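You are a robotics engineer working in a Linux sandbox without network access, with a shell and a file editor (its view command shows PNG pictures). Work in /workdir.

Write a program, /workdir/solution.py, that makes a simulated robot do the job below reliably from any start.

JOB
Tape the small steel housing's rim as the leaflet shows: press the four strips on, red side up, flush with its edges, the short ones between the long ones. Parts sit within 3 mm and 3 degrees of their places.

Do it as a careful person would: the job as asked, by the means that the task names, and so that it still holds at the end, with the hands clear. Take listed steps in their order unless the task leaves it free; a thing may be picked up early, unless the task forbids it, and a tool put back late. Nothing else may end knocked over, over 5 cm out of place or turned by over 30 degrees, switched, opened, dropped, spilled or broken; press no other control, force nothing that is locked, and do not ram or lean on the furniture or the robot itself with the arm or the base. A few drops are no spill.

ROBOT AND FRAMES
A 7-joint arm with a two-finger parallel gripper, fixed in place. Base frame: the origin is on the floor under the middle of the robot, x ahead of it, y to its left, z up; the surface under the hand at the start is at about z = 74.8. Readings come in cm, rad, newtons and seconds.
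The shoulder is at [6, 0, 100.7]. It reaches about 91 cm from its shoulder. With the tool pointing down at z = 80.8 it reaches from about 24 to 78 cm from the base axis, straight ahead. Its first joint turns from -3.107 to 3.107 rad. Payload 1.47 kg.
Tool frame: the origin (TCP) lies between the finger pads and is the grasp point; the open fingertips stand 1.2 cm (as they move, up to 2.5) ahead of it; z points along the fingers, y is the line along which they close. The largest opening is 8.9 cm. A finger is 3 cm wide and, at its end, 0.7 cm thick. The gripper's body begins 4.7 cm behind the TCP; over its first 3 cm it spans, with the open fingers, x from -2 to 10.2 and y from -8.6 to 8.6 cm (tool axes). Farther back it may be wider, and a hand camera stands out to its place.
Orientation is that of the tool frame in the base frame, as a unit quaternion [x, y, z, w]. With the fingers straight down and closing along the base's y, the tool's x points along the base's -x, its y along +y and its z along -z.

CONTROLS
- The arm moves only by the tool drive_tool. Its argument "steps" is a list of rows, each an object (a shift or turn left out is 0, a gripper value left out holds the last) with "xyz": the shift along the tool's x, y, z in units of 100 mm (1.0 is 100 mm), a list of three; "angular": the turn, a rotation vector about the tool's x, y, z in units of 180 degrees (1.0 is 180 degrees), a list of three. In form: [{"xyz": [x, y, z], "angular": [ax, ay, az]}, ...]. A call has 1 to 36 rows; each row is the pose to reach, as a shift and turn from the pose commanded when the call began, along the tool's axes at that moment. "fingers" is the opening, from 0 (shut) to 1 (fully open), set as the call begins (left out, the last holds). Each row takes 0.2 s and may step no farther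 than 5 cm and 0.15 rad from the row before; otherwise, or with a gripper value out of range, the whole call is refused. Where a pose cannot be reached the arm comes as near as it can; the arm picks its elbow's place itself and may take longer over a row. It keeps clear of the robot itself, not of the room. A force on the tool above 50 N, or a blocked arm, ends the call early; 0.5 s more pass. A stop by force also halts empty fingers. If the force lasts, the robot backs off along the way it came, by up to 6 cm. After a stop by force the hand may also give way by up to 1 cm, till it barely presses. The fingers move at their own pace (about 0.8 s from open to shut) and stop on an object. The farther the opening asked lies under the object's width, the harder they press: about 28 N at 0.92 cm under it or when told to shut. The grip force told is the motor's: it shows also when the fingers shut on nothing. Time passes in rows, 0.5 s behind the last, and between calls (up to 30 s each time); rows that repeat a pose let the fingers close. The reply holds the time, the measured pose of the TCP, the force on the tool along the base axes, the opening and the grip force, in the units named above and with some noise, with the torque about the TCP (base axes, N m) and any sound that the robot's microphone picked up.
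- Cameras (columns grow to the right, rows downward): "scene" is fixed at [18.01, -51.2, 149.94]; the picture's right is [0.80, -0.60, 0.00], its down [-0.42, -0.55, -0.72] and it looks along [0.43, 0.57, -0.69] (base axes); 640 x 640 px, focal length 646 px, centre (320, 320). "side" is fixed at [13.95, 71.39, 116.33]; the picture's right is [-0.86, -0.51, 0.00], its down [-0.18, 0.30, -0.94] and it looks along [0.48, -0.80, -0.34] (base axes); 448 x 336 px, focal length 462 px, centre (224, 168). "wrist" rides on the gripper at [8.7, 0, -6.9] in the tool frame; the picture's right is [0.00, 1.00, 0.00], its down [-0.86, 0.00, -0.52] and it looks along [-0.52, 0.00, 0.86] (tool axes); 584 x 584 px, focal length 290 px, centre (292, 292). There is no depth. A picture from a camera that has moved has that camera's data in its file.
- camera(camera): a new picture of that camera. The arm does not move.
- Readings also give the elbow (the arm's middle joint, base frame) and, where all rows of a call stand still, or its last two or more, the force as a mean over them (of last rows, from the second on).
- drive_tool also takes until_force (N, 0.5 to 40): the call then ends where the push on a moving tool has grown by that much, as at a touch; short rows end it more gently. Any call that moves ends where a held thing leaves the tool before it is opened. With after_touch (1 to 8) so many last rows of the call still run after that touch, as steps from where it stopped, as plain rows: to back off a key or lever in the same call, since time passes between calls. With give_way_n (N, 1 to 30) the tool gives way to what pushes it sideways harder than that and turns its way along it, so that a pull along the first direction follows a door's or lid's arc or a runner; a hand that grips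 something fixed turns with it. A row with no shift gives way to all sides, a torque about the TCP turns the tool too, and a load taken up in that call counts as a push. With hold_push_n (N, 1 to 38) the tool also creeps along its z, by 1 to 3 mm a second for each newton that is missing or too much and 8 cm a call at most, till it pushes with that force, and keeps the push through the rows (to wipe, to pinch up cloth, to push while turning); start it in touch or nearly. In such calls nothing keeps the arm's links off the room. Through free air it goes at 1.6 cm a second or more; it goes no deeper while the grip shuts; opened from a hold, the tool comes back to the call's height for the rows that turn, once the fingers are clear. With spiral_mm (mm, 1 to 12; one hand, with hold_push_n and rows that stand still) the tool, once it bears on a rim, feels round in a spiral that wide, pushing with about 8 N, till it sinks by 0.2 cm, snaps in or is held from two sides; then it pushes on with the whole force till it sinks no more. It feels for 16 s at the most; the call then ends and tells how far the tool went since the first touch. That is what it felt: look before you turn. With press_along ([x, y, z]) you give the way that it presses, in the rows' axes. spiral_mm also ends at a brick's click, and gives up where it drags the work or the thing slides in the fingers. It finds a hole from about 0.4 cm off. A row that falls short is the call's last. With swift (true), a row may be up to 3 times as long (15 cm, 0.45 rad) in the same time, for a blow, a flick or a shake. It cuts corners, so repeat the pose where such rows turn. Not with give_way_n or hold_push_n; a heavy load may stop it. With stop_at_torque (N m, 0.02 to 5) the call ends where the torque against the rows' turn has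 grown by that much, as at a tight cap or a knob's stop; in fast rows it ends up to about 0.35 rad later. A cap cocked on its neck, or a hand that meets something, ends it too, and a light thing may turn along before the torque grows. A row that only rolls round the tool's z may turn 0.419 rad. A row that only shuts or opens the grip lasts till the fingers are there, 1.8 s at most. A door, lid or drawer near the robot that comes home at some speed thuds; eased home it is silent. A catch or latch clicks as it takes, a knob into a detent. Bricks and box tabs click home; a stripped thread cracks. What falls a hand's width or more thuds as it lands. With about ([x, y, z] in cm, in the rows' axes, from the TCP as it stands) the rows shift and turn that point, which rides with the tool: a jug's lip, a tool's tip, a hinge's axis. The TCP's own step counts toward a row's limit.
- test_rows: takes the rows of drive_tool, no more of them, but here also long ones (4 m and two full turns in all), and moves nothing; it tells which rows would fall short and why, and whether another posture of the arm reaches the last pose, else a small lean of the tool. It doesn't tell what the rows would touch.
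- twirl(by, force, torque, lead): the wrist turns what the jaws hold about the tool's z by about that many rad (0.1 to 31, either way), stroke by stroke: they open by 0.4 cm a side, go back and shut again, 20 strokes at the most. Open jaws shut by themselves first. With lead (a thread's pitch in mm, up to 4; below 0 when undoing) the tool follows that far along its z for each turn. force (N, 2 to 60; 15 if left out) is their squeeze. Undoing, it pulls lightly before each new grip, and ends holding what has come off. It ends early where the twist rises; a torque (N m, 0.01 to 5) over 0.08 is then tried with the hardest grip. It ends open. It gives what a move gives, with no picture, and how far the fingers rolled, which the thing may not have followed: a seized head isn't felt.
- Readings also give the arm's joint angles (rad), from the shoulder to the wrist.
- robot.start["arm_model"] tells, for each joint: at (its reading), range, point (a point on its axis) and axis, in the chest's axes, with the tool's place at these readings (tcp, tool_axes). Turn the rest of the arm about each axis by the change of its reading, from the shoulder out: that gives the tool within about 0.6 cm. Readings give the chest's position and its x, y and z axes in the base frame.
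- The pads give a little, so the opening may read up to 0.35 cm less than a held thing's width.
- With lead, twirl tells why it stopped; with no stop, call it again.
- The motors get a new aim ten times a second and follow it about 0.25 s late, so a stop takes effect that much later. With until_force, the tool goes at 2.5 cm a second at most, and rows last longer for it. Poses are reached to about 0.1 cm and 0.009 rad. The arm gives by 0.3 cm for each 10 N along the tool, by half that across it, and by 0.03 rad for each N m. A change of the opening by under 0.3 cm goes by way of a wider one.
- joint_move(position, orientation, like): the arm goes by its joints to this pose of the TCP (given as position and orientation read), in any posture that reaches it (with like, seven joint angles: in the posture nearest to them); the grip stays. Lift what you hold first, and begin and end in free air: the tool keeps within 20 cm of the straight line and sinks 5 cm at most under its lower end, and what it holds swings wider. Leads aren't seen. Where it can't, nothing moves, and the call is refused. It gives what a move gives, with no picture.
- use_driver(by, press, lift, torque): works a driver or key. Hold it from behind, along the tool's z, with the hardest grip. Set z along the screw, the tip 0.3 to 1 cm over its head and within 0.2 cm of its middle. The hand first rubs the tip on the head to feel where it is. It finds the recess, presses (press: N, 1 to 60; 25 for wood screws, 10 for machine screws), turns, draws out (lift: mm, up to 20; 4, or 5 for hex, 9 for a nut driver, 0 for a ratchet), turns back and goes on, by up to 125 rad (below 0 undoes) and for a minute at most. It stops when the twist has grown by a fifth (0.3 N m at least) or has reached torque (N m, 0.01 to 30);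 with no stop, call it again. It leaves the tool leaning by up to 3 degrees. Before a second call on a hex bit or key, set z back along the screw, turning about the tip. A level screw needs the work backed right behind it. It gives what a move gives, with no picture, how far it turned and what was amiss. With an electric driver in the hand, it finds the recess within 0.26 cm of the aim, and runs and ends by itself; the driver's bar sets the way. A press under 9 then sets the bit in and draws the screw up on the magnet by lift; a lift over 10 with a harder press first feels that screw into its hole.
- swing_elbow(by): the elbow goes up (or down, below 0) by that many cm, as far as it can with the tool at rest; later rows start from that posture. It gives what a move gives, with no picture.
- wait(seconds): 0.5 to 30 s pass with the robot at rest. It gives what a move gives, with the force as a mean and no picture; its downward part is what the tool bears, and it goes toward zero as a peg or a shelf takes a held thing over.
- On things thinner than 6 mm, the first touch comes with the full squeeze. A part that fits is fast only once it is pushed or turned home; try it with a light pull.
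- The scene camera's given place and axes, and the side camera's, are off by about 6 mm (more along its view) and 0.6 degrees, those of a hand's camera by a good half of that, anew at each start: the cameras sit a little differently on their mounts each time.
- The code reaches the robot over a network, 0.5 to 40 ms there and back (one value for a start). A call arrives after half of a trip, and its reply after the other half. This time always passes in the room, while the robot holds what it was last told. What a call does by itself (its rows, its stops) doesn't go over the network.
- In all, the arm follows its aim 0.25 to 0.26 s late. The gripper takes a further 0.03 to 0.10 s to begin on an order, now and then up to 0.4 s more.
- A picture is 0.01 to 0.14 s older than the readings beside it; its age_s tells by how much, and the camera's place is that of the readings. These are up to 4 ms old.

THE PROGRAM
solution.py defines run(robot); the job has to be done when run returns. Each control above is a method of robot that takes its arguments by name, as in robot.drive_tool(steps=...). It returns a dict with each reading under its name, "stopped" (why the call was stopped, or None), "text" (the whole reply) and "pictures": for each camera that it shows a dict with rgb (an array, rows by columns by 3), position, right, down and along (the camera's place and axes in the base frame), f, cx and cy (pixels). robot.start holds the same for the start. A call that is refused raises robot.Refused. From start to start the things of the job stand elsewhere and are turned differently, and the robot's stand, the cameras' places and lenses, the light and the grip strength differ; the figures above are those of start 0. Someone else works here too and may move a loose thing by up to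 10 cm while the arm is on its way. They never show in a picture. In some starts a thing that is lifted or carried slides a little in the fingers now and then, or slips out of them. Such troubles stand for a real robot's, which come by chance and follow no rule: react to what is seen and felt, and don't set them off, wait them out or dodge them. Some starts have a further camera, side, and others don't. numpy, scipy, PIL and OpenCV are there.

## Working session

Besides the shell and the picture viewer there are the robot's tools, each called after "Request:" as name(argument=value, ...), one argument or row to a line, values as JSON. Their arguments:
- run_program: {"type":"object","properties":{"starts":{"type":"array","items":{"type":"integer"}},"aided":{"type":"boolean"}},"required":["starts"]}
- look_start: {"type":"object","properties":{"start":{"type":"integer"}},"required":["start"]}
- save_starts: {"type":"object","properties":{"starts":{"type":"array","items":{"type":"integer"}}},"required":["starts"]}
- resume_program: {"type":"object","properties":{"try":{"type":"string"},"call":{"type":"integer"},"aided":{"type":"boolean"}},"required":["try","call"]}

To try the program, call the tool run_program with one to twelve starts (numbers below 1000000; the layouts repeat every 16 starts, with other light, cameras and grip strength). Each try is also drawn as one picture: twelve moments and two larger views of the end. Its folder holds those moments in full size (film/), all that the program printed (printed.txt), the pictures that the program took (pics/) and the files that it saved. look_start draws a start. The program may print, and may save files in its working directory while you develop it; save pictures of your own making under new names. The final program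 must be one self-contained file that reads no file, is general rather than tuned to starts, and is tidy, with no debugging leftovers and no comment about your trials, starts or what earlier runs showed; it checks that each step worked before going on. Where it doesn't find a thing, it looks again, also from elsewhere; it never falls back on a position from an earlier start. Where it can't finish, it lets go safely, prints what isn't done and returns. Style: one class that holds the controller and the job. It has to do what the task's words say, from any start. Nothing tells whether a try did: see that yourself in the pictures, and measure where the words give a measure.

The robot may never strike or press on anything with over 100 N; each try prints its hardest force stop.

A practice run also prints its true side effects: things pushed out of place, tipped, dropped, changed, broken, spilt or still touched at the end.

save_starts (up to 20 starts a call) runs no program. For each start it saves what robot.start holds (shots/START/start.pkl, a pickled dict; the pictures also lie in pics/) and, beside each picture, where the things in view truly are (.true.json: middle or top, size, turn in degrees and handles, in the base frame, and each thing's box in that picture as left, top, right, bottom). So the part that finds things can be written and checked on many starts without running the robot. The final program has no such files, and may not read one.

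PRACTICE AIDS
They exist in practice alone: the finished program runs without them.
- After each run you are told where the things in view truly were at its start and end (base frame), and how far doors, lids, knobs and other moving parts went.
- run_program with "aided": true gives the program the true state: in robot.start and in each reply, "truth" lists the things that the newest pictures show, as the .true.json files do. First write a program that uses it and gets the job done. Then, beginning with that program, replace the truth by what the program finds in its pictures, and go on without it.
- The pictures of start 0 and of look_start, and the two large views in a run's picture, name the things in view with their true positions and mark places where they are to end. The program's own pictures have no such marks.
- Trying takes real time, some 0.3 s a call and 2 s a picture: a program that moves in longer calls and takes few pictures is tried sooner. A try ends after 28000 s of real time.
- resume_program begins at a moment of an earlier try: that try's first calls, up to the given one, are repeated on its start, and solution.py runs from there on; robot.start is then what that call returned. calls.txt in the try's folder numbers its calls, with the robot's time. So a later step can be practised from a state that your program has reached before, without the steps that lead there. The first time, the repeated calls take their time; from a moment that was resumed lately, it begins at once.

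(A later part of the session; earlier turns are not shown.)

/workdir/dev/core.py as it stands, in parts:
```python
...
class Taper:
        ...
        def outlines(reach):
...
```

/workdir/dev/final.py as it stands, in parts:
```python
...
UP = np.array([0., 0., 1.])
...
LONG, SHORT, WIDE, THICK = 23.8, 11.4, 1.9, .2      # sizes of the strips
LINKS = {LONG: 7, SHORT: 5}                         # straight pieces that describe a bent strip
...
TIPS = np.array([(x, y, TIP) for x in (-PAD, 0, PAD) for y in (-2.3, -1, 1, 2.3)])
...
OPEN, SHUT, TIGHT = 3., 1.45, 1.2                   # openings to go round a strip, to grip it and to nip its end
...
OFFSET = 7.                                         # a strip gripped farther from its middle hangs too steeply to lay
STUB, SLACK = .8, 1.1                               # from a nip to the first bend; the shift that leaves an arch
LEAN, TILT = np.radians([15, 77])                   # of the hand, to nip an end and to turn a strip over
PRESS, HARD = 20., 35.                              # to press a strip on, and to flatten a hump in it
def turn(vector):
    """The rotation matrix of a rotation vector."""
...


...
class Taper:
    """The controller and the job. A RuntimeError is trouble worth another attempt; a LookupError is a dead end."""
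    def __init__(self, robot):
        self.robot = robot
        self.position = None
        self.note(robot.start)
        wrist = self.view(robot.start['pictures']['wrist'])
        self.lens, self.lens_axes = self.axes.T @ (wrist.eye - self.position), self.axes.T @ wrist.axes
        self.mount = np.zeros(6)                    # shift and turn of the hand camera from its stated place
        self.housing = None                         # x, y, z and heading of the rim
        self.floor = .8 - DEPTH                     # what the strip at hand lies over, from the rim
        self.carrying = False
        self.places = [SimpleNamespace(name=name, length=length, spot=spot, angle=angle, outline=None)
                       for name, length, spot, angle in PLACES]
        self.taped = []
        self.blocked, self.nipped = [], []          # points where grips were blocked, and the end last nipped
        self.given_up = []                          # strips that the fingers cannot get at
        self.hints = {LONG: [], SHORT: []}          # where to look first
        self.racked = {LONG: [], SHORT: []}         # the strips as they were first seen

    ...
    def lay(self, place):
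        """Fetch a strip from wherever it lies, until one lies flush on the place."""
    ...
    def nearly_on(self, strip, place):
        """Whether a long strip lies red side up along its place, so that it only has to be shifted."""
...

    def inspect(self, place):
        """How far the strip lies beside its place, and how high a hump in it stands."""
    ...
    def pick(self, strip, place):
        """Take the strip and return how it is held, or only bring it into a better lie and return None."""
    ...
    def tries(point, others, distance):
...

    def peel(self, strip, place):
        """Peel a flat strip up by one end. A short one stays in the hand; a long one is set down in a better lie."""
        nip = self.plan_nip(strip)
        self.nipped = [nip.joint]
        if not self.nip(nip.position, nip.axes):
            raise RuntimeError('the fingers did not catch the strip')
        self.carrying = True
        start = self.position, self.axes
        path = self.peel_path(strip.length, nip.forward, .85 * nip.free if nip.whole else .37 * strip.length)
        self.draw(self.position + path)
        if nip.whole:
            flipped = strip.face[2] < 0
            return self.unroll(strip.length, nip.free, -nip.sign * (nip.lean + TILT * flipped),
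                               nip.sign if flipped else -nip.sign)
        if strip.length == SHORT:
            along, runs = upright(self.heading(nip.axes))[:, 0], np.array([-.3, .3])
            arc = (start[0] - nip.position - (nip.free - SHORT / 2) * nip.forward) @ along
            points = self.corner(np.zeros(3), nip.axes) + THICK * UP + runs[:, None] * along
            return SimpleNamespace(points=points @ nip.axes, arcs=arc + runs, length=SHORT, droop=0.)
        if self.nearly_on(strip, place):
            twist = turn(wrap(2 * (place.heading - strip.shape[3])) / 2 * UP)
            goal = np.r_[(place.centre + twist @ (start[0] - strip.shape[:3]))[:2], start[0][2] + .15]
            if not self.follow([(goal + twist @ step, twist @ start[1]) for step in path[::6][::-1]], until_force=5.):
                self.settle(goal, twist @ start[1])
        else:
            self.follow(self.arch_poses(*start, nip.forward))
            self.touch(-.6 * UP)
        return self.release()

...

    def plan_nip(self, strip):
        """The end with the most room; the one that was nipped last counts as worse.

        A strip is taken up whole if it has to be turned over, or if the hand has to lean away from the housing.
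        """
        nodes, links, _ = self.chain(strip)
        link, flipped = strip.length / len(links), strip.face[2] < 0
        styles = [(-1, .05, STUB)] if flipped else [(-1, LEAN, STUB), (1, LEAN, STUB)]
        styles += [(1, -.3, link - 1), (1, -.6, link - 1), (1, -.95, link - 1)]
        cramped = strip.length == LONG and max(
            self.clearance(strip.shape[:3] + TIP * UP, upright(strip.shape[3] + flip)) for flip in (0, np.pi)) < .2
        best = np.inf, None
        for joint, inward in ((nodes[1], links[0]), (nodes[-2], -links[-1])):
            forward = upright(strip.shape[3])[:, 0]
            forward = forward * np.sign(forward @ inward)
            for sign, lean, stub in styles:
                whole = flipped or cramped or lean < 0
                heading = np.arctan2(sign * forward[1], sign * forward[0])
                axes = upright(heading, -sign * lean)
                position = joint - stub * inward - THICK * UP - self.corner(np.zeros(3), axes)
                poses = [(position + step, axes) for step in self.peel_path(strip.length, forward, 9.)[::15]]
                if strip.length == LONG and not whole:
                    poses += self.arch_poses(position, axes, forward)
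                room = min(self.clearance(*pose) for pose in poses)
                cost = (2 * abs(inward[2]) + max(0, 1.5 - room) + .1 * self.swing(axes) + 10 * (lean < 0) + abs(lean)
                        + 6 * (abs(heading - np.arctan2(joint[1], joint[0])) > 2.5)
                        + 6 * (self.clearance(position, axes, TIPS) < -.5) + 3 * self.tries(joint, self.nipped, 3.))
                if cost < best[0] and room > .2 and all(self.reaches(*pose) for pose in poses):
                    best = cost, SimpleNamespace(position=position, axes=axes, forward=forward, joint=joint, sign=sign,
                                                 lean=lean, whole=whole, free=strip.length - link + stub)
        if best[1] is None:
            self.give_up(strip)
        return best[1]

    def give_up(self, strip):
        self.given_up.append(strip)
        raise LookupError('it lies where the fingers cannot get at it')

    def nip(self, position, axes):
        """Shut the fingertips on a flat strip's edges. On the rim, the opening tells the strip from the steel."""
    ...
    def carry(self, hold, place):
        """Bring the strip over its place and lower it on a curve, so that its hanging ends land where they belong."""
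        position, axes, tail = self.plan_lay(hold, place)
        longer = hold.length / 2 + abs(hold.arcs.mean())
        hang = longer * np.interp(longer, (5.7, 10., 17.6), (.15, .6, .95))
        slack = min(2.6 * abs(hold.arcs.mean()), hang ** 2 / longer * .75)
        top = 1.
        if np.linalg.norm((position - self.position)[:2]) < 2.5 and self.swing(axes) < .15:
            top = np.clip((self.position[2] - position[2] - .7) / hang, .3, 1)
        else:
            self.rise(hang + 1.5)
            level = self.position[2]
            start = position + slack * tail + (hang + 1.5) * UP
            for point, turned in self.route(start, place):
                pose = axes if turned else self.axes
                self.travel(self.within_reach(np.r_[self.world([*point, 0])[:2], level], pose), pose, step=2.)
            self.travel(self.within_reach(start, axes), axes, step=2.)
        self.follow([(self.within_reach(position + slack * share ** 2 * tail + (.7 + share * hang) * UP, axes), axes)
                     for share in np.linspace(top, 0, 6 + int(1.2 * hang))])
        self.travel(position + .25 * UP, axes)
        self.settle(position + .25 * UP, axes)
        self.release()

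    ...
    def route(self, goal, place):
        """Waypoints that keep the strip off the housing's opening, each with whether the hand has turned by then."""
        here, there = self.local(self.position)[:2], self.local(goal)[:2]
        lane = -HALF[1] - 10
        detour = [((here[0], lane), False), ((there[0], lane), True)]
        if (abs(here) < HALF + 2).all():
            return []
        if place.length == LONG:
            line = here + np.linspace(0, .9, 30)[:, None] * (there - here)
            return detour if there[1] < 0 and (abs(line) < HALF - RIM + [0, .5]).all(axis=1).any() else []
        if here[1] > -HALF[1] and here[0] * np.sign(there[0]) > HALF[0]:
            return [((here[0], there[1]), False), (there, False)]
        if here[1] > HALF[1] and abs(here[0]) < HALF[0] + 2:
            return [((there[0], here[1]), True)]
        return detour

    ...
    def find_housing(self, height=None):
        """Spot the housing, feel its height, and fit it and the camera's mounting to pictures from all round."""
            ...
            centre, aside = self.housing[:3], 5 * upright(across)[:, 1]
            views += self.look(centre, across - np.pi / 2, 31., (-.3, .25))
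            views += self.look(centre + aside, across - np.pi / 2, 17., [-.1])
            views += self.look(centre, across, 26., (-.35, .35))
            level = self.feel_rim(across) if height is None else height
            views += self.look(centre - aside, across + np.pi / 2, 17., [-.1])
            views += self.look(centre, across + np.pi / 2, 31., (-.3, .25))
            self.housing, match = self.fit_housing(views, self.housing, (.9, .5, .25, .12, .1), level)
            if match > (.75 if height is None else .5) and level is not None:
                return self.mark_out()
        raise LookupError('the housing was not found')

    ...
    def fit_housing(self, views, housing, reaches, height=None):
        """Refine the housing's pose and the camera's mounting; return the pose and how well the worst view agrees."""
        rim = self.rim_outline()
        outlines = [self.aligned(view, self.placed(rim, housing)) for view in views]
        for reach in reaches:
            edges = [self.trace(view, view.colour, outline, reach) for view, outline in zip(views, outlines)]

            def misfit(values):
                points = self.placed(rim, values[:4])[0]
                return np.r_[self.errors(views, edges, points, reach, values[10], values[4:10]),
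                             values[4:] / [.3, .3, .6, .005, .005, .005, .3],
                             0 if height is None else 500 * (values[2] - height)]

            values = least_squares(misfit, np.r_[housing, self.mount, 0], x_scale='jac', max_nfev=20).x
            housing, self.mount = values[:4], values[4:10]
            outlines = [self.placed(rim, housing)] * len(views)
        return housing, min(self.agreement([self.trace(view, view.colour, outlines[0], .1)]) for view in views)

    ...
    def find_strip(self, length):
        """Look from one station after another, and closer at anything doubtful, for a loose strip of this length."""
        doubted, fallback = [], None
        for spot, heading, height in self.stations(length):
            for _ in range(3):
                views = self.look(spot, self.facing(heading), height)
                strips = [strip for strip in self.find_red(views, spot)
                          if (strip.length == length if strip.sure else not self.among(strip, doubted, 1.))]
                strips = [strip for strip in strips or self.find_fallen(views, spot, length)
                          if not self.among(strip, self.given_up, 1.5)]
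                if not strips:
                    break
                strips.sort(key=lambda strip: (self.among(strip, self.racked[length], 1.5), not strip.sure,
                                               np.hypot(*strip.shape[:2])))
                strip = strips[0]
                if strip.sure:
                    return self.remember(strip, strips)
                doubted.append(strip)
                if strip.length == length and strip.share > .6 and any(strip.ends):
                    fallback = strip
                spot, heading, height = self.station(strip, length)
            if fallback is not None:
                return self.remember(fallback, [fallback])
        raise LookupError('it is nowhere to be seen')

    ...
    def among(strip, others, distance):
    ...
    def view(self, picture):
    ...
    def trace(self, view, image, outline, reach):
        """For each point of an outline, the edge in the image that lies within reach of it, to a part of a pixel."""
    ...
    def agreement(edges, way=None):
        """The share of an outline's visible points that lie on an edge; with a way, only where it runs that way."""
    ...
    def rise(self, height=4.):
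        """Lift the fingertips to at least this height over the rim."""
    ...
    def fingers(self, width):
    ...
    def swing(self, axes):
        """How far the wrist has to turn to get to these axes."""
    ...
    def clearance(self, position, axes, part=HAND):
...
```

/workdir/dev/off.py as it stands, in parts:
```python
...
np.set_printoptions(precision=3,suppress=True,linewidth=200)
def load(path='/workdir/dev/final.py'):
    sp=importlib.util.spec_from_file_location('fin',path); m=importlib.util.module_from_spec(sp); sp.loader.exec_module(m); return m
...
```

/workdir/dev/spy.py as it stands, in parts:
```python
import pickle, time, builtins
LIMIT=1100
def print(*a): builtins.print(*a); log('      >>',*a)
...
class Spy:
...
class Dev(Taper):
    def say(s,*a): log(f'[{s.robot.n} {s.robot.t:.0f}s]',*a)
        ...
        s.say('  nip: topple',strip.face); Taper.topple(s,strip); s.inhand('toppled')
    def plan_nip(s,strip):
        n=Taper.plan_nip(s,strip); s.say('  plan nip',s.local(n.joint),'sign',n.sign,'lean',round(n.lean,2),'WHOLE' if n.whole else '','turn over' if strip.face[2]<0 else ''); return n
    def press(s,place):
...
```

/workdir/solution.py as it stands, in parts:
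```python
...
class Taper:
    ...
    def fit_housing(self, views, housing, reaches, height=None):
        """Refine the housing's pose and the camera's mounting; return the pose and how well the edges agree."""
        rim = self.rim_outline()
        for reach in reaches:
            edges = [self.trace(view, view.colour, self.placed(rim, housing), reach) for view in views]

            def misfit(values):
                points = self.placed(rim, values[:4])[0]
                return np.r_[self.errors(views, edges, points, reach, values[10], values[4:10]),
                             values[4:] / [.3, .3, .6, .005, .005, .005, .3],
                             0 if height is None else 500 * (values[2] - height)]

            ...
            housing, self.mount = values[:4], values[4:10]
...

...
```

View /tmp/h.png

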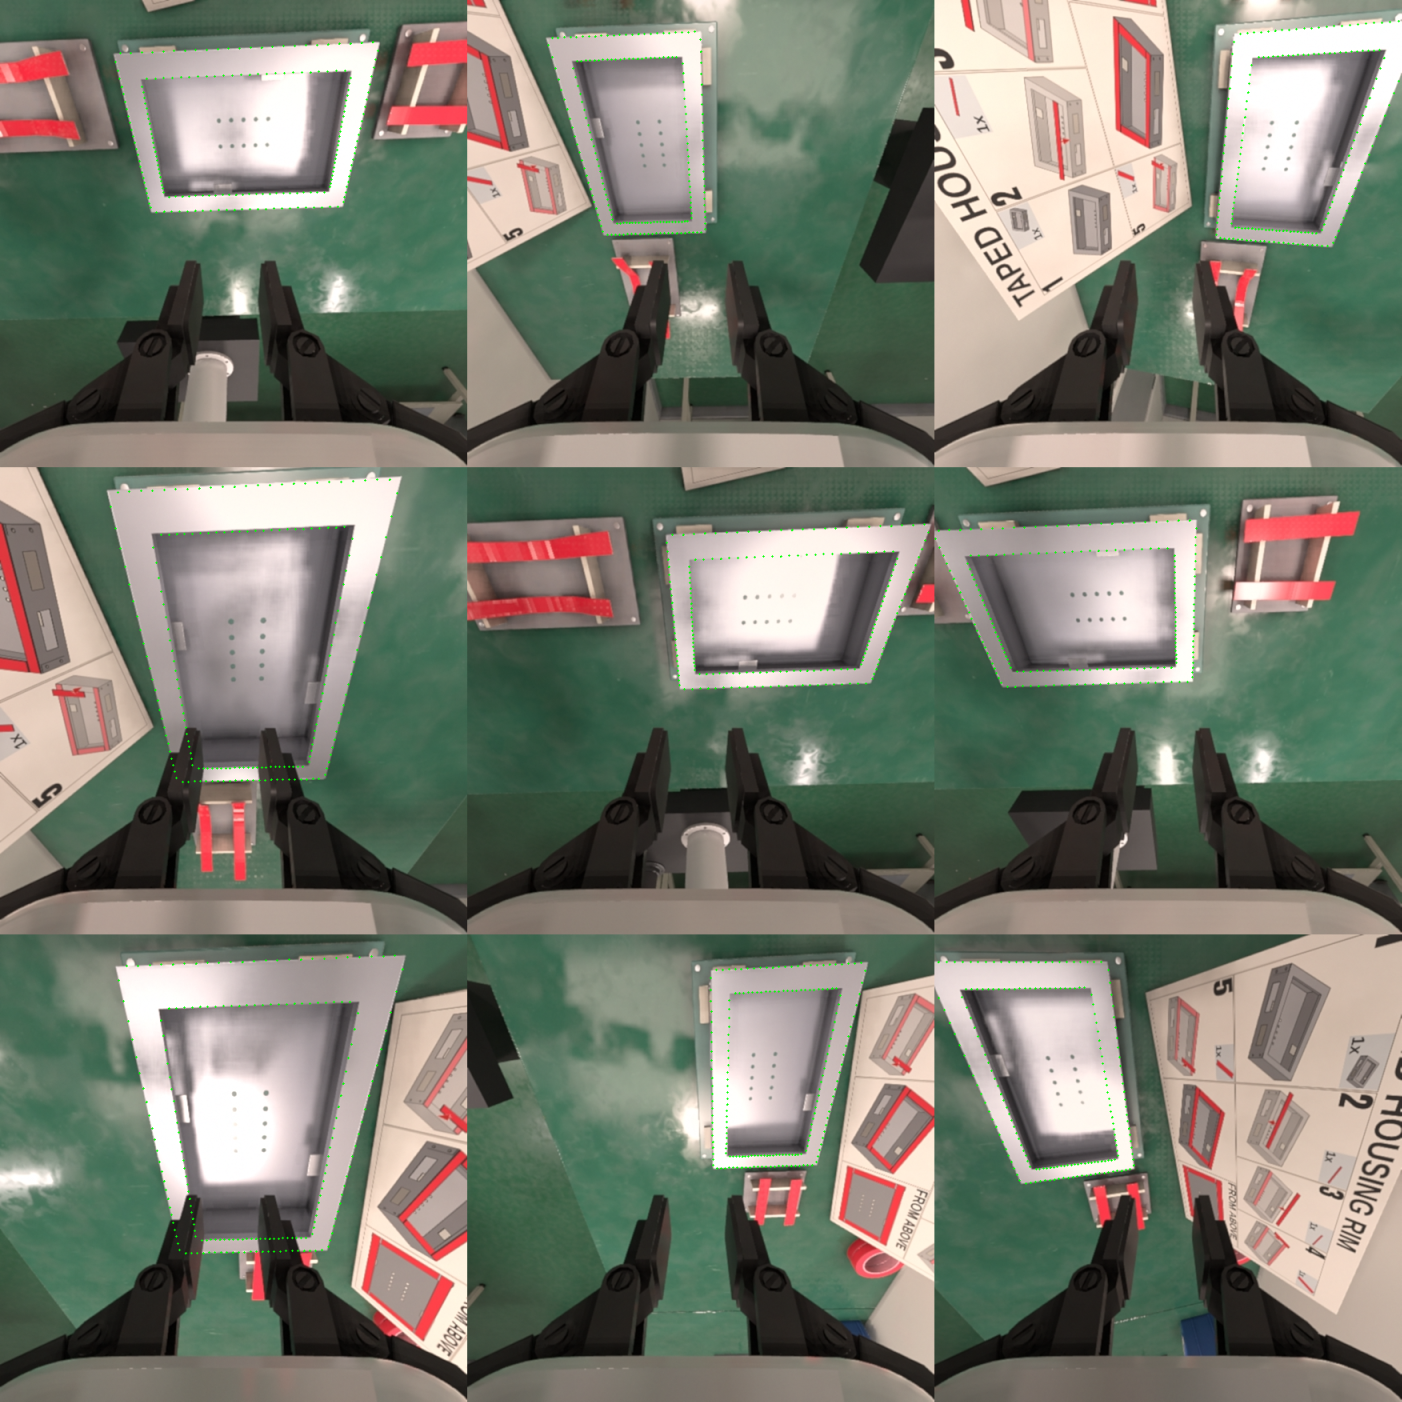

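```bash
cd /workdir && for r in runs/06[7-9]_* runs/07*_* runs/08*_* runs/09*_*; do [ -f $r/printed.txt ] && grep -q "not done" $r/printed.txt && echo "$r: $(uniq -c $r/printed.txt | tail -4 | tr -s ' ' | tr '\n' '|' | cut -c1-260)"; done; echo; cat runs/06[78]_*/printed.txt runs/085_*/printed.txt runs/09[12]_*/printed.txt | grep slipped | cut -d: -f1 | sort | uniq -c; grep -h DROP runs/085_*/log.txt runs/091_*/log.txt -A1 | grep -v '^--' | cut -c1-120 | head -90
```

```text
runs/068_start104:  7 near long strip: the strip slipped out of the fingers; trying again| 1 near long strip: too many attempts failed| 1 not done: near long strip|
runs/068_start113:  1 left short strip: the fingers did not catch the strip; trying again| 1 left short strip: it lies where the fingers cannot get at it| 1 right short strip: it stands on edge where the fingers cannot get at it| 1 not done: near long strip, far long strip, left
runs/085_start127:  1 near long strip: it lies where the fingers cannot get at it| 1 far long strip: it lies where the fingers cannot get at it| 1 left short strip: the strip slipped out of the fingers; trying again| 1 not done: near long strip, far long strip|
runs/092_start129:  33 near long strip: the fingers did not catch the strip; trying again| 1 near long strip: too many attempts failed| 1 stopped: the housing was not found| 1 not done: near long strip, far long strip, left short strip, right short strip|
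runs/092_start137:  1 near long strip: it is not flush with the rim; laying it again| 1 right short strip: the strip slipped out of the fingers; trying again| 1 right short strip: it lies where the fingers cannot get at it| 1 not done: right short strip|

     15 far long strip
     13 left short strip
     39 near long strip
      7 right short strip
[193 283s] DROP at [  1.18 -16.1    4.8 ] holding False
[194 283s]      long  [-0.06 -7.05  0.11] -90.0 0 [82.2, 82.4]
[40 68s] DROP at [-32.21   1.51   1.12] holding False
[41 68s]      long  [-29.87   1.54  -4.49] -90.0 7 [74.8, 80.6]
[184 270s] DROP at [  4.29 -15.97   5.1 ] holding False
[185 270s]      long  [-0.04 -6.96  0.11] -90.0 0 [82.2, 82.4]
[203 308s] DROP at [ 14.08 -17.17   4.83] holding False
[204 308s]      short [ 10.42 -17.71  -7.99] -105.0 3 [74.0, 74.5]
[113 175s] DROP at [-26.13   7.82  14.1 ] holding False
[114 175s]      long  [-23.49   8.32  -5.67] -90.0 25 [74.8, 78.3]
[41 73s] DROP at [-31.9  -15.97  15.17] holding False
[42 73s]      long  [-31.48 -12.7   -8.08] -90.0 0 [74.0, 74.2]
[86 180s] DROP at [-31.24 -12.78   2.49] holding False
[87 180s]      long  [-31.28 -12.9   -7.88] -86.0 6 [74.0, 74.6]
[310 557s] DROP at [  6.58 -15.9    5.11] holding False
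[311 557s]      long  [-0.06 -7.02  0.12] -90.0 0 [82.2, 82.4]
[40 72s] DROP at [-31.88   1.32  15.13] holding False
[41 72s]      long  [-31.65   1.29   4.9 ] -91.0 33 [81.7, 92.5]
[62 121s] DROP at [-20.49 -15.92  12.93] holding False
[63 121s]      long  [-30.26 -16.31  -8.1 ] -92.0 0 [74.0, 74.2]
[106 228s] DROP at [-30.15 -16.44   8.48] holding False
[107 228s]      long  [-31.26 -16.41  -7.9 ] -100.0 6 [74.0, 74.5]
[489 1168s] DROP at [ 0.56 -7.16  3.64] holding False
[490 1168s]      long  [ 0.32 -7.22  0.2 ] -89.0 3 [82.2, 82.6]
[632 1497s] DROP at [ 0.29 -7.88 12.73] holding False
[633 1497s]      long  [ -4.15 -14.24  -8.  ] -90.0 1 [74.0, 74.3]
[710 1607s] DROP at [  6.64 -16.02   5.06] holding False
[711 1607s]      long  [ -4.41 -14.12  -8.  ] -90.0 1 [74.0, 74.3]
[111 172s] DROP at [-25.85   7.64  15.51] holding False
[112 172s]      long  [-25.07   7.4   -5.39] -81.0 30 [75.1, 78.4]
[42 77s] DROP at [  3.54 -18.02  15.07] holding False
[43 77s]      long  [  3.3 -18.   -8. ] -89.0 2 [74.0, 74.3]
[183 408s] DROP at [  2.97 -17.89  -4.25] holding False
[184 408s]      long  [  3.31 -17.9   -8.  ] -89.0 2 [74.0, 74.4]
[114 168s] DROP at [-26.35   7.48   1.21] holding False
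[115 168s]      long  [-27.11   7.69  -4.88] -90.0 18 [74.8, 79.9]
[40 66s] DROP at [-31.94   1.32   1.08] holding False
[41 66s]      long  [-30.16   1.05  -4.59] -90.0 10 [74.8, 80.4]
[126 269s] DROP at [ 7.   -7.   10.75] holding False
[127 269s]      long  [ 0.13 -7.05  0.09] -90.0 2 [82.2, 82.5]
[262 487s] DROP at [9.76 7.07 2.89] holding True
[263 487s]      long  [-0.5   7.04  0.19] -90.0 0 [82.2, 82.6]
[315 598s] DROP at [8.33 7.05 7.29] holding False
[316 598s]      long  [-0.13  6.96  0.09] -90.0 0 [82.2, 82.4]
[338 647s] DROP at [-8.23  7.02  8.54] holding False
[339 647s]      long  [-0.33  6.96  0.09] -90.0 0 [82.2, 82.4]
[361 694s] DROP at [7.66 6.96 8.77] holding False
[362 694s]      long  [-0.05 -7.04  0.09] -90.0 0 [82.2, 82.4]
[460 855s] DROP at [ 23.05 -12.73   4.94] holding False
[461 855s]      short [22.88 -5.24 -8.01] -93.0 2 [74.0, 74.3]
```

```bash
cd /workdir/dev && python - <<'E'
s=open('final.py').read()
def rep(a,b):
    global s
    assert s.count(a)==1,(s.count(a),a); s=s.replace(a,b)
rep("return the pose and how well the worst view agrees.","return the pose and how well the edges agree.")
rep("return housing, min(self.agreement([self.trace(view, view.colour, outlines[0], .1)]) for view in views)",
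    "return housing, self.agreement([self.trace(view, view.colour, outlines[0], .1) for view in views])")
rep("if match > (.75 if height is None else .5)","if match > (.84 if height is None else .5)")
rep("""        self.given_up.append(strip)
        raise LookupError('it lies where the fingers cannot get at it')""",
"""        self.given_up.append(strip.shape[:3])
        raise RuntimeError('what looks like the strip lies where the fingers cannot get at it')""")
rep("if not self.among(strip, self.given_up, 1.5)]","if self.tries(strip.shape[:3], self.given_up, 1.5) < 2]")
rep("        self.given_up = []                          # strips that the fingers cannot get at",
    "        self.given_up = []                          # points that the fingers could not get at")
rep("raise LookupError('it is nowhere to be seen')","raise LookupError('it is nowhere to be seen within reach of the fingers')")
rep("return [((here[0], there[1]), False), (there, False)]","return [(there, False)]")
rep("""            goal = np.r_[(place.centre + twist @ (start[0] - strip.shape[:3]))[:2], start[0][2] + .15]
""","""            middle = nip.joint + (LONG / 2 - LONG / LINKS[LONG] + TAUT) * nip.forward
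            goal = np.r_[(place.centre + twist @ (start[0] - middle))[:2], start[0][2] + .15]
""")
rep("STUB, SLACK = .8, 1.1                               # from a nip to the first bend; the shift that leaves an arch\n",
    "STUB = .8                                           # from a nip to the strip's first bend\n"
    "SLACK, TAUT = 1.1, .06                              # shifts of a nipped end that leave an arch, or draw one out\n")
rep("""        top = 1.
        if np.linalg.norm((position - self.position)[:2]) < 2.5 and self.swing(axes) < .15:
            top = np.clip((self.position[2] - position[2] - .7) / hang, .3, 1)
        else:
            self.rise(hang + 1.5)
""","""        top = np.clip((self.position[2] - position[2] - .7) / hang, .3, 1)
        if (np.linalg.norm(position + slack * top ** 2 * tail + (.7 + top * hang) * UP - self.position) > 4.5
                or Rotation.from_matrix(self.axes.T @ axes).magnitude() > .14):
            top = 1.
            self.rise(hang + 1.5)
""")
open('final.py','w').write(s)
E
sed -n '/def carry/,/def plan_lay/p' final.py; cat x19.py
```

```text
    def carry(self, hold, place):
        """Bring the strip over its place and lower it on a curve, so that its hanging ends land where they belong."""
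        position, axes, tail = self.plan_lay(hold, place)
        longer = hold.length / 2 + abs(hold.arcs.mean())
        hang = longer * np.interp(longer, (5.7, 10., 17.6), (.15, .6, .95))
        slack = min(2.6 * abs(hold.arcs.mean()), hang ** 2 / longer * .75)
        top = np.clip((self.position[2] - position[2] - .7) / hang, .3, 1)
        if (np.linalg.norm(position + slack * top ** 2 * tail + (.7 + top * hang) * UP - self.position) > 4.5
                or Rotation.from_matrix(self.axes.T @ axes).magnitude() > .14):
            top = 1.
            self.rise(hang + 1.5)
            level = self.position[2]
            start = position + slack * tail + (hang + 1.5) * UP
            for point, turned in self.route(start, place):
                pose = axes if turned else self.axes
                self.travel(self.within_reach(np.r_[self.world([*point, 0])[:2], level], pose), pose, step=2.)
            self.travel(self.within_reach(start, axes), axes, step=2.)
        self.follow([(self.within_reach(position + slack * share ** 2 * tail + (.7 + share * hang) * UP, axes), axes)
                     for share in np.linspace(top, 0, 6 + int(1.2 * hang))])
        self.travel(position + .25 * UP, axes)
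        self.settle(position + .25 * UP, axes)
        self.release()

    def plan_lay(self, hold, place):

LIMIT=1000
def run(robot):
    h=Dev(Spy(robot)); h.fingers(OPEN); h.find_housing()
    rng=np.random.default_rng(int(abs(h.mount[0])*1e5))
    place=h.places[0]
    h.pick(h.find_strip(LONG)); h.rise(14); A=upright(h.facing(h.housing[3]))
    x,y=rng.uniform(-5,5),rng.uniform(-14.5,-12.6)
    h.travel(h.world([-30,y,14+TIP]),A); h.travel(h.world([x,y,14+TIP]),A); h.travel(h.world([x,y,-3.5+TIP]),A,step=1.); h.release()
    h.hints[LONG][-1]=h.world([x,y,-6]),h.housing[3],31.; h.say('RESULT wall',x,y)
    try: h.lay(place); h.taped.append(place); h.say('RESULT wall done')
    except LookupError as e: h.say('RESULT',e); h.let_go(); place=h.places[0]
    else: place=h.places[1]
    hold=h.pick(h.find_strip(LONG)); off=[rng.choice([-1,1])*rng.uniform(.35,1.2),rng.uniform(-.35,.35),0]
    false=SimpleNamespace(**vars(place)); false.centre=place.centre+turn(place.heading*UP)@off; false.heading+=rng.uniform(-.02,.02)
    h.carry(hold,false); h.hints[LONG][-1]=place.centre,place.heading,31.; h.say('RESULT off',off); h.inspect(place)
    h.lay(place); h.say('RESULT shift done')
```

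```bash
cd /workdir/dev && python - <<'E'
s=open('final.py').read()
def rep(a,b):
    global s
    assert s.count(a)==1,(s.count(a),a); s=s.replace(a,b)
rep("* UP - self.position) > 4.5","* UP - self.position) > 3.5")
rep("        nip = self.plan_nip(strip)\n","        nip = self.plan_nip(strip, place)\n")
rep("""            middle = nip.joint + (LONG / 2 - LONG / LINKS[LONG] + TAUT) * nip.forward
            goal = np.r_[(place.centre + twist @ (start[0] - middle))[:2], start[0][2] + .15]
""","""            goal = np.r_[(place.centre + twist @ (start[0] - nip.middle - TAUT * nip.forward))[:2], start[0][2] + .15]
""")
rep('''    def plan_nip(self, strip):
        """The end with the most room; the one that was nipped last counts as worse.
''','''    def plan_nip(self, strip, place):
        """The end with the most room; one that was nipped last, or has to push the strip into place, counts as worse.
''')
rep("""            forward = forward * np.sign(forward @ inward)
""","""            forward = forward * np.sign(forward @ inward)
            middle = joint + (strip.length / 2 - link) * forward
            worse = (3 * self.tries(joint, self.nipped, 3.)
                     + np.clip(25 * (place.centre - middle) @ forward, 0, 5) * self.nearly_on(strip, place))
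""")
rep("+ 6 * (self.clearance(position, axes, TIPS) < -.5) + 3 * self.tries(joint, self.nipped, 3.))","+ 6 * (self.clearance(position, axes, TIPS) < -.5) + worse)")
rep("lean=lean, whole=whole, free=strip.length - link + stub)","lean=lean, whole=whole, middle=middle, free=strip.length - link + stub)")
open('final.py','w').write(s)
s=open('spy.py').read()
rep("""    def plan_nip(s,strip):
        n=Taper.plan_nip(s,strip);""","""    def plan_nip(s,strip,place):
        n=Taper.plan_nip(s,strip,place);""")
open('spy.py','w').write(s)
E
awk 'length>120{print FILENAME": "FNR}' final.py
cat > x20.py <<'E'

LIMIT=900
def run(robot):
    h=Dev(Spy(robot)); h.fingers(OPEN); h.find_housing()
    rng=np.random.default_rng(int(abs(h.mount[0])*1e5))
    for place in h.places[:2]:
        hold=h.pick(h.find_strip(LONG),place); off=[rng.choice([-1,1])*rng.uniform(.25,.6),rng.uniform(-.25,.25),0]
        false=SimpleNamespace(**vars(place)); false.centre=place.centre+turn(place.heading*UP)@off; false.heading+=rng.uniform(-.015,.015)
        h.carry(hold,false); h.hints[LONG][-1]=place.centre,place.heading,31.; h.say('RESULT off',np.round(off,2)); h.inspect(place)
        h.lay(place); h.say('RESULT shift done'); h.taped.append(place)
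E
cd .. && cat dev/final.py dev/spy.py dev/x20.py > solution.py
```

```text
(no output)
```

Request:
run_program(
  starts=[102,106,107,109,110,111,132,138],
  aided=true,
)

```text
start 102: the program ran to its end; ended at 349 s after 171 calls; force stops 0; side effects: none; picture: runs/093_start102/film.png
truly, at the start (base frame, cm): long foam tape strip middle [58.9, 20.1, 77.7], turned -90.0 degrees; long foam tape strip middle [64.9, 18.5, 77.7], turned -90.0 degrees; short foam tape strip middle [58.8, -32.5, 78.1], turned -91.0 degrees; short foam tape strip middle [64.8, -32.9, 78.1], turned -88.0 degrees; small steel housing middle [57.3, -9.7, 78.7], turned -90.0 degrees
truly, at the end (base frame, cm): long foam tape strip middle [50.2, -9.8, 82.3], turned -89.0 degrees; long foam tape strip middle [64.3, -9.7, 82.4], turned -90.0 degrees; short foam tape strip middle [58.8, -32.5, 78.1], turned -91.0 degrees; short foam tape strip middle [64.8, -32.9, 78.1], turned -88.0 degrees; taping leaflet middle [84.1, 0.9, 87.3], turned -84.0 degrees; small steel housing middle [57.3, -9.7, 78.7], turned -90.0 degrees
near long strip: it is not flush with the rim; laying it again

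start 106: the program ran to its end; ended at 339 s after 169 calls; force stops 0; side effects: none; picture: runs/093_start106/film.png
truly, at the start (base frame, cm): long foam tape strip middle [63.9, 30.1, 77.7], turned -90.0 degrees; long foam tape strip middle [69.9, 28.5, 77.7], turned -90.0 degrees; short foam tape strip middle [63.8, -22.5, 78.1], turned -91.0 degrees; short foam tape strip middle [69.8, -22.9, 78.1], turned -88.0 degrees; small steel housing middle [62.3, 0.3, 78.7], turned -90.0 degrees
truly, at the end (base frame, cm): long foam tape strip middle [55.2, 0.3, 82.3], turned -90.0 degrees; long foam tape strip middle [69.2, 0.4, 82.3], turned -90.0 degrees; short foam tape strip middle [63.8, -22.5, 78.1], turned -91.0 degrees; short foam tape strip middle [69.8, -22.9, 78.1], turned -88.0 degrees; taping leaflet middle [89.2, 2.5, 87.3], turned -103.0 degrees; small steel housing middle [62.4, 0.4, 78.7], turned -90.0 degrees
near long strip: it is not flush with the rim; laying it again

start 107: the program ran to its end; ended at 258 s after 131 calls; force stops 0; side effects: none; picture: runs/093_start107/film.png
truly, at the start (base frame, cm): long foam tape strip middle [58.9, 30.1, 77.7], turned -90.0 degrees; long foam tape strip middle [64.9, 28.5, 77.7], turned -90.0 degrees; short foam tape strip middle [58.8, -22.5, 78.1], turned -91.0 degrees; short foam tape strip middle [64.8, -22.9, 78.1], turned -88.0 degrees; small steel housing middle [57.3, 0.3, 78.7], turned -90.0 degrees
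truly, at the end (base frame, cm): long foam tape strip middle [50.3, 0.3, 82.3], turned -90.0 degrees; long foam tape strip middle [64.4, 0.3, 82.3], turned -90.0 degrees; short foam tape strip middle [58.8, -22.5, 78.1], turned -91.0 degrees; short foam tape strip middle [64.8, -22.9, 78.1], turned -88.0 degrees; taping leaflet middle [84.3, -0.8, 87.3], turned -97.0 degrees; small steel housing middle [57.3, 0.3, 78.7], turned -90.0 degrees

start 109: the program ran to its end; ended at 334 s after 173 calls; force stops 0; side effects: none; picture: runs/093_start109/film.png
truly, at the start (base frame, cm): long foam tape strip middle [58.9, 30.1, 77.7], turned -90.0 degrees; long foam tape strip middle [64.9, 28.5, 77.7], turned -90.0 degrees; short foam tape strip middle [58.8, -22.5, 78.1], turned -91.0 degrees; short foam tape strip middle [64.8, -22.9, 78.1], turned -88.0 degrees; small steel housing middle [57.3, 0.3, 78.7], turned -90.0 degrees
truly, at the end (base frame, cm): long foam tape strip middle [50.3, 0.3, 82.4], turned -90.0 degrees; long foam tape strip middle [64.3, 0.4, 82.4], turned -90.0 degrees; short foam tape strip middle [58.8, -22.5, 78.1], turned -91.0 degrees; short foam tape strip middle [64.8, -22.9, 78.1], turned -88.0 degrees; small steel housing middle [57.3, 0.3, 78.7], turned -90.0 degrees; taping leaflet middle [85.5, 7.8, 87.3], turned -99.0 degrees
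far long strip: it is not flush with the rim; laying it again

start 110: the program ran to its end; ended at 419 s after 217 calls; force stops 0; side effects: none; picture: runs/093_start110/film.png
truly, at the start (base frame, cm): long foam tape strip middle [63.9, 30.1, 77.7], turned -90.0 degrees; long foam tape strip middle [69.9, 28.5, 77.7], turned -90.0 degrees; short foam tape strip middle [63.8, -22.5, 78.1], turned -91.0 degrees; short foam tape strip middle [69.8, -22.9, 78.1], turned -88.0 degrees; small steel housing middle [62.3, 0.3, 78.7], turned -90.0 degrees
truly, at the end (base frame, cm): long foam tape strip middle [55.3, 0.5, 82.3], turned -90.0 degrees; long foam tape strip middle [69.4, 0.3, 82.3], turned -90.0 degrees; short foam tape strip middle [63.8, -22.5, 78.1], turned -91.0 degrees; short foam tape strip middle [69.8, -22.9, 78.1], turned -88.0 degrees; taping leaflet middle [84.8, -6.9, 87.3], turned -89.0 degrees; small steel housing middle [62.3, 0.4, 78.7], turned -90.0 degrees
near long strip: the strip slipped out of the fingers; trying again
near long strip: it is not flush with the rim; laying it again

start 111: the program ran to its end; ended at 522 s after 267 calls; force stops 0; side effects: none; picture: runs/093_start111/film.png
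truly, at the start (base frame, cm): long foam tape strip middle [58.9, 30.1, 77.7], turned -90.0 degrees; long foam tape strip middle [64.9, 28.5, 77.7], turned -90.0 degrees; short foam tape strip middle [58.8, -22.5, 78.1], turned -91.0 degrees; short foam tape strip middle [64.8, -22.9, 78.1], turned -89.0 degrees
truly, at the end (base frame, cm): long foam tape strip middle [50.4, 0.3, 82.3], turned -90.0 degrees; long foam tape strip middle [64.3, 0.3, 82.3], turned -90.0 degrees; short foam tape strip middle [58.8, -22.5, 78.1], turned -91.0 degrees; short foam tape strip middle [64.8, -22.9, 78.1], turned -89.0 degrees; small steel housing middle [57.4, 0.2, 78.7], turned -90.0 degrees; taping leaflet middle [89.6, -9.4, 87.3], turned -91.0 degrees
near long strip: it is not flush with the rim; laying it again
near long strip: it is not flush with the rim; laying it again
near long strip: it is not flush with the rim; laying it again
near long strip: the strip does not come off; trying again

start 132: the program ran to its end; ended at 405 s after 218 calls; force stops 0; side effects: none; picture: runs/093_start132/film.png
truly, at the start (base frame, cm): long foam tape strip middle [58.9, 30.1, 77.7], turned -90.0 degrees; long foam tape strip middle [64.9, 28.5, 77.7], turned -90.0 degrees; short foam tape strip middle [58.8, -22.5, 78.1], turned -91.0 degrees; short foam tape strip middle [64.8, -22.9, 78.1], turned -88.0 degrees; small steel housing middle [57.3, 0.3, 78.7], turned -90.0 degrees
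truly, at the end (base frame, cm): long foam tape strip middle [50.4, 0.4, 82.3], turned -90.0 degrees; long foam tape strip middle [64.2, 0.3, 82.3], turned -90.0 degrees; short foam tape strip middle [58.8, -22.5, 78.1], turned -91.0 degrees; short foam tape strip middle [64.8, -22.9, 78.1], turned -88.0 degrees; taping leaflet middle [83.4, 0.2, 87.3], turned -90.0 degrees; small steel housing middle [57.3, 0.3, 78.7], turned -90.0 degrees
near long strip: the strip slipped out of the fingers; trying again
near long strip: the strip slipped out of the fingers; trying again

start 138: the program crashed; ended at 302 s after 149 calls; force stops 0; side effects: none; picture: runs/093_start138/film.png
truly, at the start (base frame, cm): long foam tape strip middle [63.9, 30.1, 77.7], turned -90.0 degrees; long foam tape strip middle [69.9, 28.5, 77.7], turned -90.0 degrees; short foam tape strip middle [63.8, -22.5, 78.1], turned -91.0 degrees; short foam tape strip middle [69.8, -22.9, 78.1], turned -88.0 degrees
truly, at the end (base frame, cm): long foam tape strip middle [55.3, 0.3, 82.4], turned -90.0 degrees; long foam tape strip middle [69.8, 28.6, 77.8], turned -90.0 degrees; short foam tape strip middle [63.8, -22.5, 78.1], turned -91.0 degrees; short foam tape strip middle [69.8, -22.9, 78.1], turned -88.0 degrees; small steel housing middle [62.3, 0.3, 78.7], turned -90.0 degrees; taping leaflet middle [89.2, 2.5, 87.3], turned -103.0 degrees
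near long strip: it is not flush with the rim; laying it again
near long strip: it is not flush with the rim; laying it again
Traceback (most recent call last):
  File "solution.py", line 1320, in run
    h.carry(hold,false); h.hints[LONG][-1]=place.centre,place.heading,31.; h.say('RESULT off',np.round(off,2)); h.inspect(place)
    ~~~~~~~^^^^^^^^^^^^
  File "solution.py", line 450, in carry
    self.rise(hang + 1.5)
    ~~~~~~~~~^^^^^^^^^^^^
  File "solution.py", line 1131, in rise
    self.travel(self.position + min(gap, 6) * UP, step=1.5)
    ~~~~~~~~~~~^^^^^^^^^^^^^^^^^^^^^^^^^^^^^^^^^^^^^^^^^^^^
  File "solution.py", line 1101, in travel
    raise RuntimeError('the strip slipped out of the fingers')
RuntimeError: the strip slipped out of the fingers
```

```bash
cd /workdir; for r in runs/093_*; do echo $r; grep -h "INSPECT\|RESULT off\|plan nip\|>>" $r/log.txt | grep -v "not flush" | sed -e 's/H \[.*seen/seen/' -e 's/top.*true//' -e 's/array//' | cut -c1-130; done
```

```text
runs/093_start102
[56 97s] RESULT off [-0.3   0.14  0.  ]
[61 101s] INSPECT near long strip [0.38 0.09] seen [0.09 0.26] yaw 1.0  (([0.1 , 0.31]), -89.0, [82.2, 82.4], [57.3, -9.7])
[67 106s]   plan nip [ 8.21 -6.75  0.25] sign 1 lean 0.26  
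[90 178s] INSPECT near long strip [0.32 0.11] seen [-0.06  0.32] yaw -0.1  (([-0.  ,  0.24]), -90.0, [82.2, 82.6], [57.3, -9.7])
[96 183s]   plan nip [ 8.18 -7.08  0.38] sign 1 lean 0.26  
[117 241s] INSPECT near long strip [0.17 0.04] seen [-0.1  -0.09] yaw 0.2  (([-0.1 , -0.07]), -89.0, [82.2, 82.4], [57.3, -9.7])
[139 279s] RESULT off [-0.55  0.01  0.  ]
[144 283s] INSPECT far long strip [0.66 0.13] seen [0.07 0.63] yaw -0.7  (([0.1 , 0.54]), -90.0, [82.2, 82.6], [57.3, -9.7])
[150 288s]   plan nip [7.94 6.96 0.22] sign 1 lean 0.26  
[171 349s] INSPECT far long strip [0.13 0.08] seen [-0.03 -0.13] yaw -0.0  (([ 0.  , -0.05]), -90.0, [82.2, 82.6], [57.3, -9.7])
runs/093_start106
[49 90s] RESULT off [-0.3   0.15  0.  ]
[54 95s] INSPECT near long strip [0.39 0.04] seen [0.16 0.28] yaw 0.6  (([0.2, 0.3]), -90.0, [82.2, 82.4], [62.3, 0.3])
[60 99s]   plan nip [ 8.2  -6.76  0.12] sign 1 lean 0.26  
[84 164s] INSPECT near long strip [0.12 0.22] seen [0.04 0.01] yaw -0.5  (([-0.  ,  0.02]), -90.0, [82.2, 82.5], [62.4, 0.3])
[90 169s]   plan nip [-8.47 -6.93  0.08] sign -1 lean 0.26  
[110 227s] INSPECT near long strip [0.25 0.04] seen [-0.18 -0.11] yaw 0.2  (([-0.2, -0.1]), -90.0, [82.2, 82.5], [62.4, 0.4])
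[138 272s] RESULT off [0.27 0.25 0.  ]
[143 276s] INSPECT far long strip [0.48 0.08] seen [ 0.38 -0.14] yaw 0.4  (([ 0.3 , -0.11]), -90.0, [82.2, 82.5], [62.4, 0.4])
[149 281s]   plan nip [-8.38  7.35  0.14] sign -1 lean 0.26  
[169 339s] INSPECT far long strip [0.16 0.05] seen [-0.1   0.03] yaw 0.3  (([-0.2, -0. ]), -90.0, [82.2, 82.5], [62.4, 0.4])
runs/093_start107
[49 90s] RESULT off [-0.41  0.14  0.  ]
[54 95s] INSPECT near long strip [0.38 0.03] seen [0.05 0.36] yaw 0.4  (([0.1, 0.4]), -90.0, [82.2, 82.5], [57.3, 0.3])
[60 99s]   plan nip [ 8.14 -6.92  0.27] sign 1 lean 0.26  
[80 156s] INSPECT near long strip [0.1  0.04] seen [-0.03  0.08] yaw -0.2  (([-0.  ,  0.11]), -90.0, [82.2, 82.5], [57.3, 0.3])
[100 192s] RESULT off [-0.42  0.16  0.  ]
[105 197s] INSPECT far long strip [0.52 0.01] seen [0.23 0.43] yaw -0.4  (([0.2, 0.4]), -90.0, [82.2, 82.4], [57.3, 0.3])
[111 202s]   plan nip [8.12 7.17 0.13] sign 1 lean 0.26  
[131 258s] INSPECT far long strip [0.22 0.06] seen [0.14 0.08] yaw -0.4  (([0.1 , 0.01]), -90.0, [82.2, 82.4], [57.3, 0.3])
runs/093_start109
[60 101s] RESULT off [ 0.34 -0.23  0.  ]
[65 105s] INSPECT near long strip [0.41 0.11] seen [-0.15 -0.34] yaw 0.5  (([-0.2, -0.3]), -90.0, [82.2, 82.6], [57.3, 0.3])
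[71 110s]   plan nip [-8.14 -7.21  0.35] sign -1 lean 0.26  
[92 168s] INSPECT near long strip [0.05 0.1 ] seen [-0.02  0.  ] yaw -0.2  (([-0.  , -0.05]), -91.0, [82.2, 82.5], [57.3, 0.4])
[117 210s] RESULT off [ 0.44 -0.1   0.  ]
[122 214s] INSPECT far long strip [0.44 0.3 ] seen [ 0.02 -0.42] yaw 0.5  (([ 0.  , -0.47]), -90.0, [82.2, 82.8], [57.3, 0.4])
[128 219s]   plan nip [-8.07  6.94  0.09] sign -1 lean 0.26  
[146 271s] INSPECT far long strip [0.53 0.05] seen [ 0.   -0.53] yaw 0.2  (([ 0.  , -0.58]), -90.0, [82.2, 82.5], [57.3, 0.4])
[152 276s]   plan nip [-7.97  6.98  0.18] sign -1 lean 0.26  
[173 334s] INSPECT far long strip [0.14 0.15] seen [-0.03  0.13] yaw -0.1  (([0.  , 0.12]), -90.0, [82.2, 82.5], [57.3, 0.3])
runs/093_start110
[56 95s] RESULT off [ 0.46 -0.09  0.  ]
[61 99s] INSPECT near long strip [0.44 0.04] seen [-0.12 -0.36] yaw -0.7  (([-0.1 , -0.37]), -90.0, [82.2, 82.5], [62.3, 0.3])
[67 104s]   plan nip [-8.16 -7.04  0.16] sign -1 lean 0.26  
      >> near long strip: the strip slipped out of the fingers; trying again
[97 165s]   plan nip [-8.1  -7.08  0.17] sign -1 lean 0.26  
[121 226s] INSPECT near long strip [0.31 0.07] seen [ 0.2  -0.04] yaw 0.6  (([0.2 , 0.04]), -89.0, [82.2, 82.5], [62.3, 0.3])
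[127 230s]   plan nip [ 8.55 -6.69  0.14] sign 1 lean 0.26  
[154 304s] INSPECT near long strip [0.1  0.02] seen [0.03 0.08] yaw 0.1  (([-0.  ,  0.04]), -90.0, [82.2, 82.4], [62.3, 0.3])
[181 350s] RESULT off [-0.4  -0.13  0.  ]
[186 355s] INSPECT far long strip [0.64 0.04] seen [-0.23  0.59] yaw -0.0  (([-0.3 ,  0.61]), -90.0, [82.2, 82.5], [62.4, 0.2])
[192 359s]   plan nip [7.93 6.78 0.16] sign 1 lean 0.26  
[217 419s] INSPECT far long strip [0.15 0.03] seen [ 0.1  -0.08] yaw 0.1  (([ 0.1, -0.1]), -90.0, [82.2, 82.5], [62.3, 0.4])
runs/093_start111
[53 94s] RESULT off [0.4  0.07 0.  ]
[58 98s] INSPECT near long strip [0.36 0.03] seen [ 0.1  -0.33] yaw 0.1  (([ 0.1 , -0.32]), -90.0, [82.2, 82.5], [57.2, 0.2])
[64 103s]   plan nip [-8.15 -6.93  0.12] sign -1 lean 0.26  
[90 166s] INSPECT near long strip [0.26 0.14] seen [-0.08 -0.17] yaw 0.7  (([-0.  , -0.16]), -90.0, [82.2, 82.4], [57.3, 0.3])
[96 171s]   plan nip [-8.33 -7.19  0.29] sign -1 lean 0.26  
[120 233s] INSPECT near long strip [0.27 0.08] seen [-0.   0.2] yaw -1.0  (([-0.  ,  0.19]), -91.0, [82.2, 82.4], [57.4, 0.2])
[126 238s]   plan nip [ 8.28 -7.14  0.19] sign 1 lean 0.26  
[146 294s] INSPECT near long strip [0.16 0.41] seen [ 0.06 -0.13] yaw -0.1  (([ 0.1, -0.1]), -90.0, [82.2, 82.8], [57.4, 0.2])
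[152 299s]   plan nip [-8.35 -6.9   0.23] sign -1 lean 0.26  
      >> near long strip: the strip does not come off; trying again
[176 330s]   plan nip [ 8.6  -6.84  0.17] sign 1 lean 0.26  
[195 386s] INSPECT near long strip [0.09 0.13] seen [-0.06  0.05] yaw 0.1  (([-0. ,  0.1]), -90.0, [82.2, 82.5], [57.3, 0.2])
[229 439s] RESULT off [-0.47 -0.24  0.  ]
[234 443s] INSPECT far long strip [0.51 0.07] seen [-0.19  0.43] yaw -0.5  (([-0.2 ,  0.51]), -91.0, [82.2, 82.4], [57.4, 0.2])
[240 448s]   plan nip [8.09 6.73 0.26] sign 1 lean 0.26  
[267 522s] INSPECT far long strip [0.12 0.1 ] seen [-0.05  0.07] yaw 0.3  (([-0.1,  0.1]), -90.0, [82.2, 82.5], [57.4, 0.2])
runs/093_start132
[55 96s] RESULT off [-0.34  0.2   0.  ]
[60 100s] INSPECT near long strip [0.51 0.14] seen [0.2  0.38] yaw 0.9  (([0.3 , 0.17]), -89.0, [82.2, 82.6], [57.2, 0.4])
[66 105s]   plan nip [ 8.15 -6.73  0.15] sign 1 lean 0.26  
      >> near long strip: the strip slipped out of the fingers; trying again
[95 161s]   plan nip [ 8.18 -6.74  0.24] sign 1 lean 0.26  
      >> near long strip: the strip slipped out of the fingers; trying again
[119 196s]   plan nip [ 8.19 -6.78  0.28] sign 1 lean 0.26  
[143 257s] INSPECT near long strip [0.15 0.02] seen [0.11 0.07] yaw 0.1  (([0.1 , 0.09]), -90.0, [82.2, 82.5], [57.3, 0.3])
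[181 321s] RESULT off [-0.36  0.19  0.  ]
[186 326s] INSPECT far long strip [0.4  0.05] seen [0.2  0.29] yaw -0.4  (([0.2, 0.3]), -90.0, [82.2, 82.4], [57.3, 0.4])
[192 331s]   plan nip [8.11 7.15 0.01] sign 1 lean 0.26  
[218 405s] INSPECT far long strip [0.1  0.03] seen [-0.09  0.02] yaw 0.1  (([-0.1, -0. ]), -90.0, [82.2, 82.5], [57.3, 0.3])
runs/093_start138
[50 90s] RESULT off [0.3  0.18 0.  ]
[55 95s] INSPECT near long strip [0.46 0.02] seen [ 0.27 -0.3 ] yaw 0.3  (([ 0.3 , -0.32]), -90.0, [82.2, 82.4], [62.2, 0.3])
[61 100s]   plan nip [-8.16 -6.8   0.13] sign -1 lean 0.26  
[84 158s] INSPECT near long strip [0.45 0.33] seen [0.2  0.21] yaw 1.1  (([0.2 , 0.21]), -89.0, [82.2, 82.7], [62.2, 0.3])
[90 163s]   plan nip [ 8.24 -6.65  0.1 ] sign 1 lean 0.26  
[109 218s] INSPECT near long strip [0.27 0.1 ] seen [-0.15  0.09] yaw 0.6  (([-0.1 ,  0.04]), -89.0, [82.2, 82.5], [62.3, 0.3])
[115 222s]   plan nip [-8.57 -7.24  0.19] sign -1 lean 0.26  
[136 280s] INSPECT near long strip [0.12 0.13] seen [0.03 0.02] yaw -0.5  (([-0.  ,  0.04]), -90.0, [82.2, 82.6], [62.3, 0.3])
```

```bash
cd /workdir && cp dev/final.py dev/final_v4.py && sed -i 's/^LIMIT=1100/LIMIT=1400/' dev/spy.py && cat dev/final.py dev/spy.py > solution.py && python -c "import ast;ast.parse(open('solution.py').read())"
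```

```text
(no output)
```

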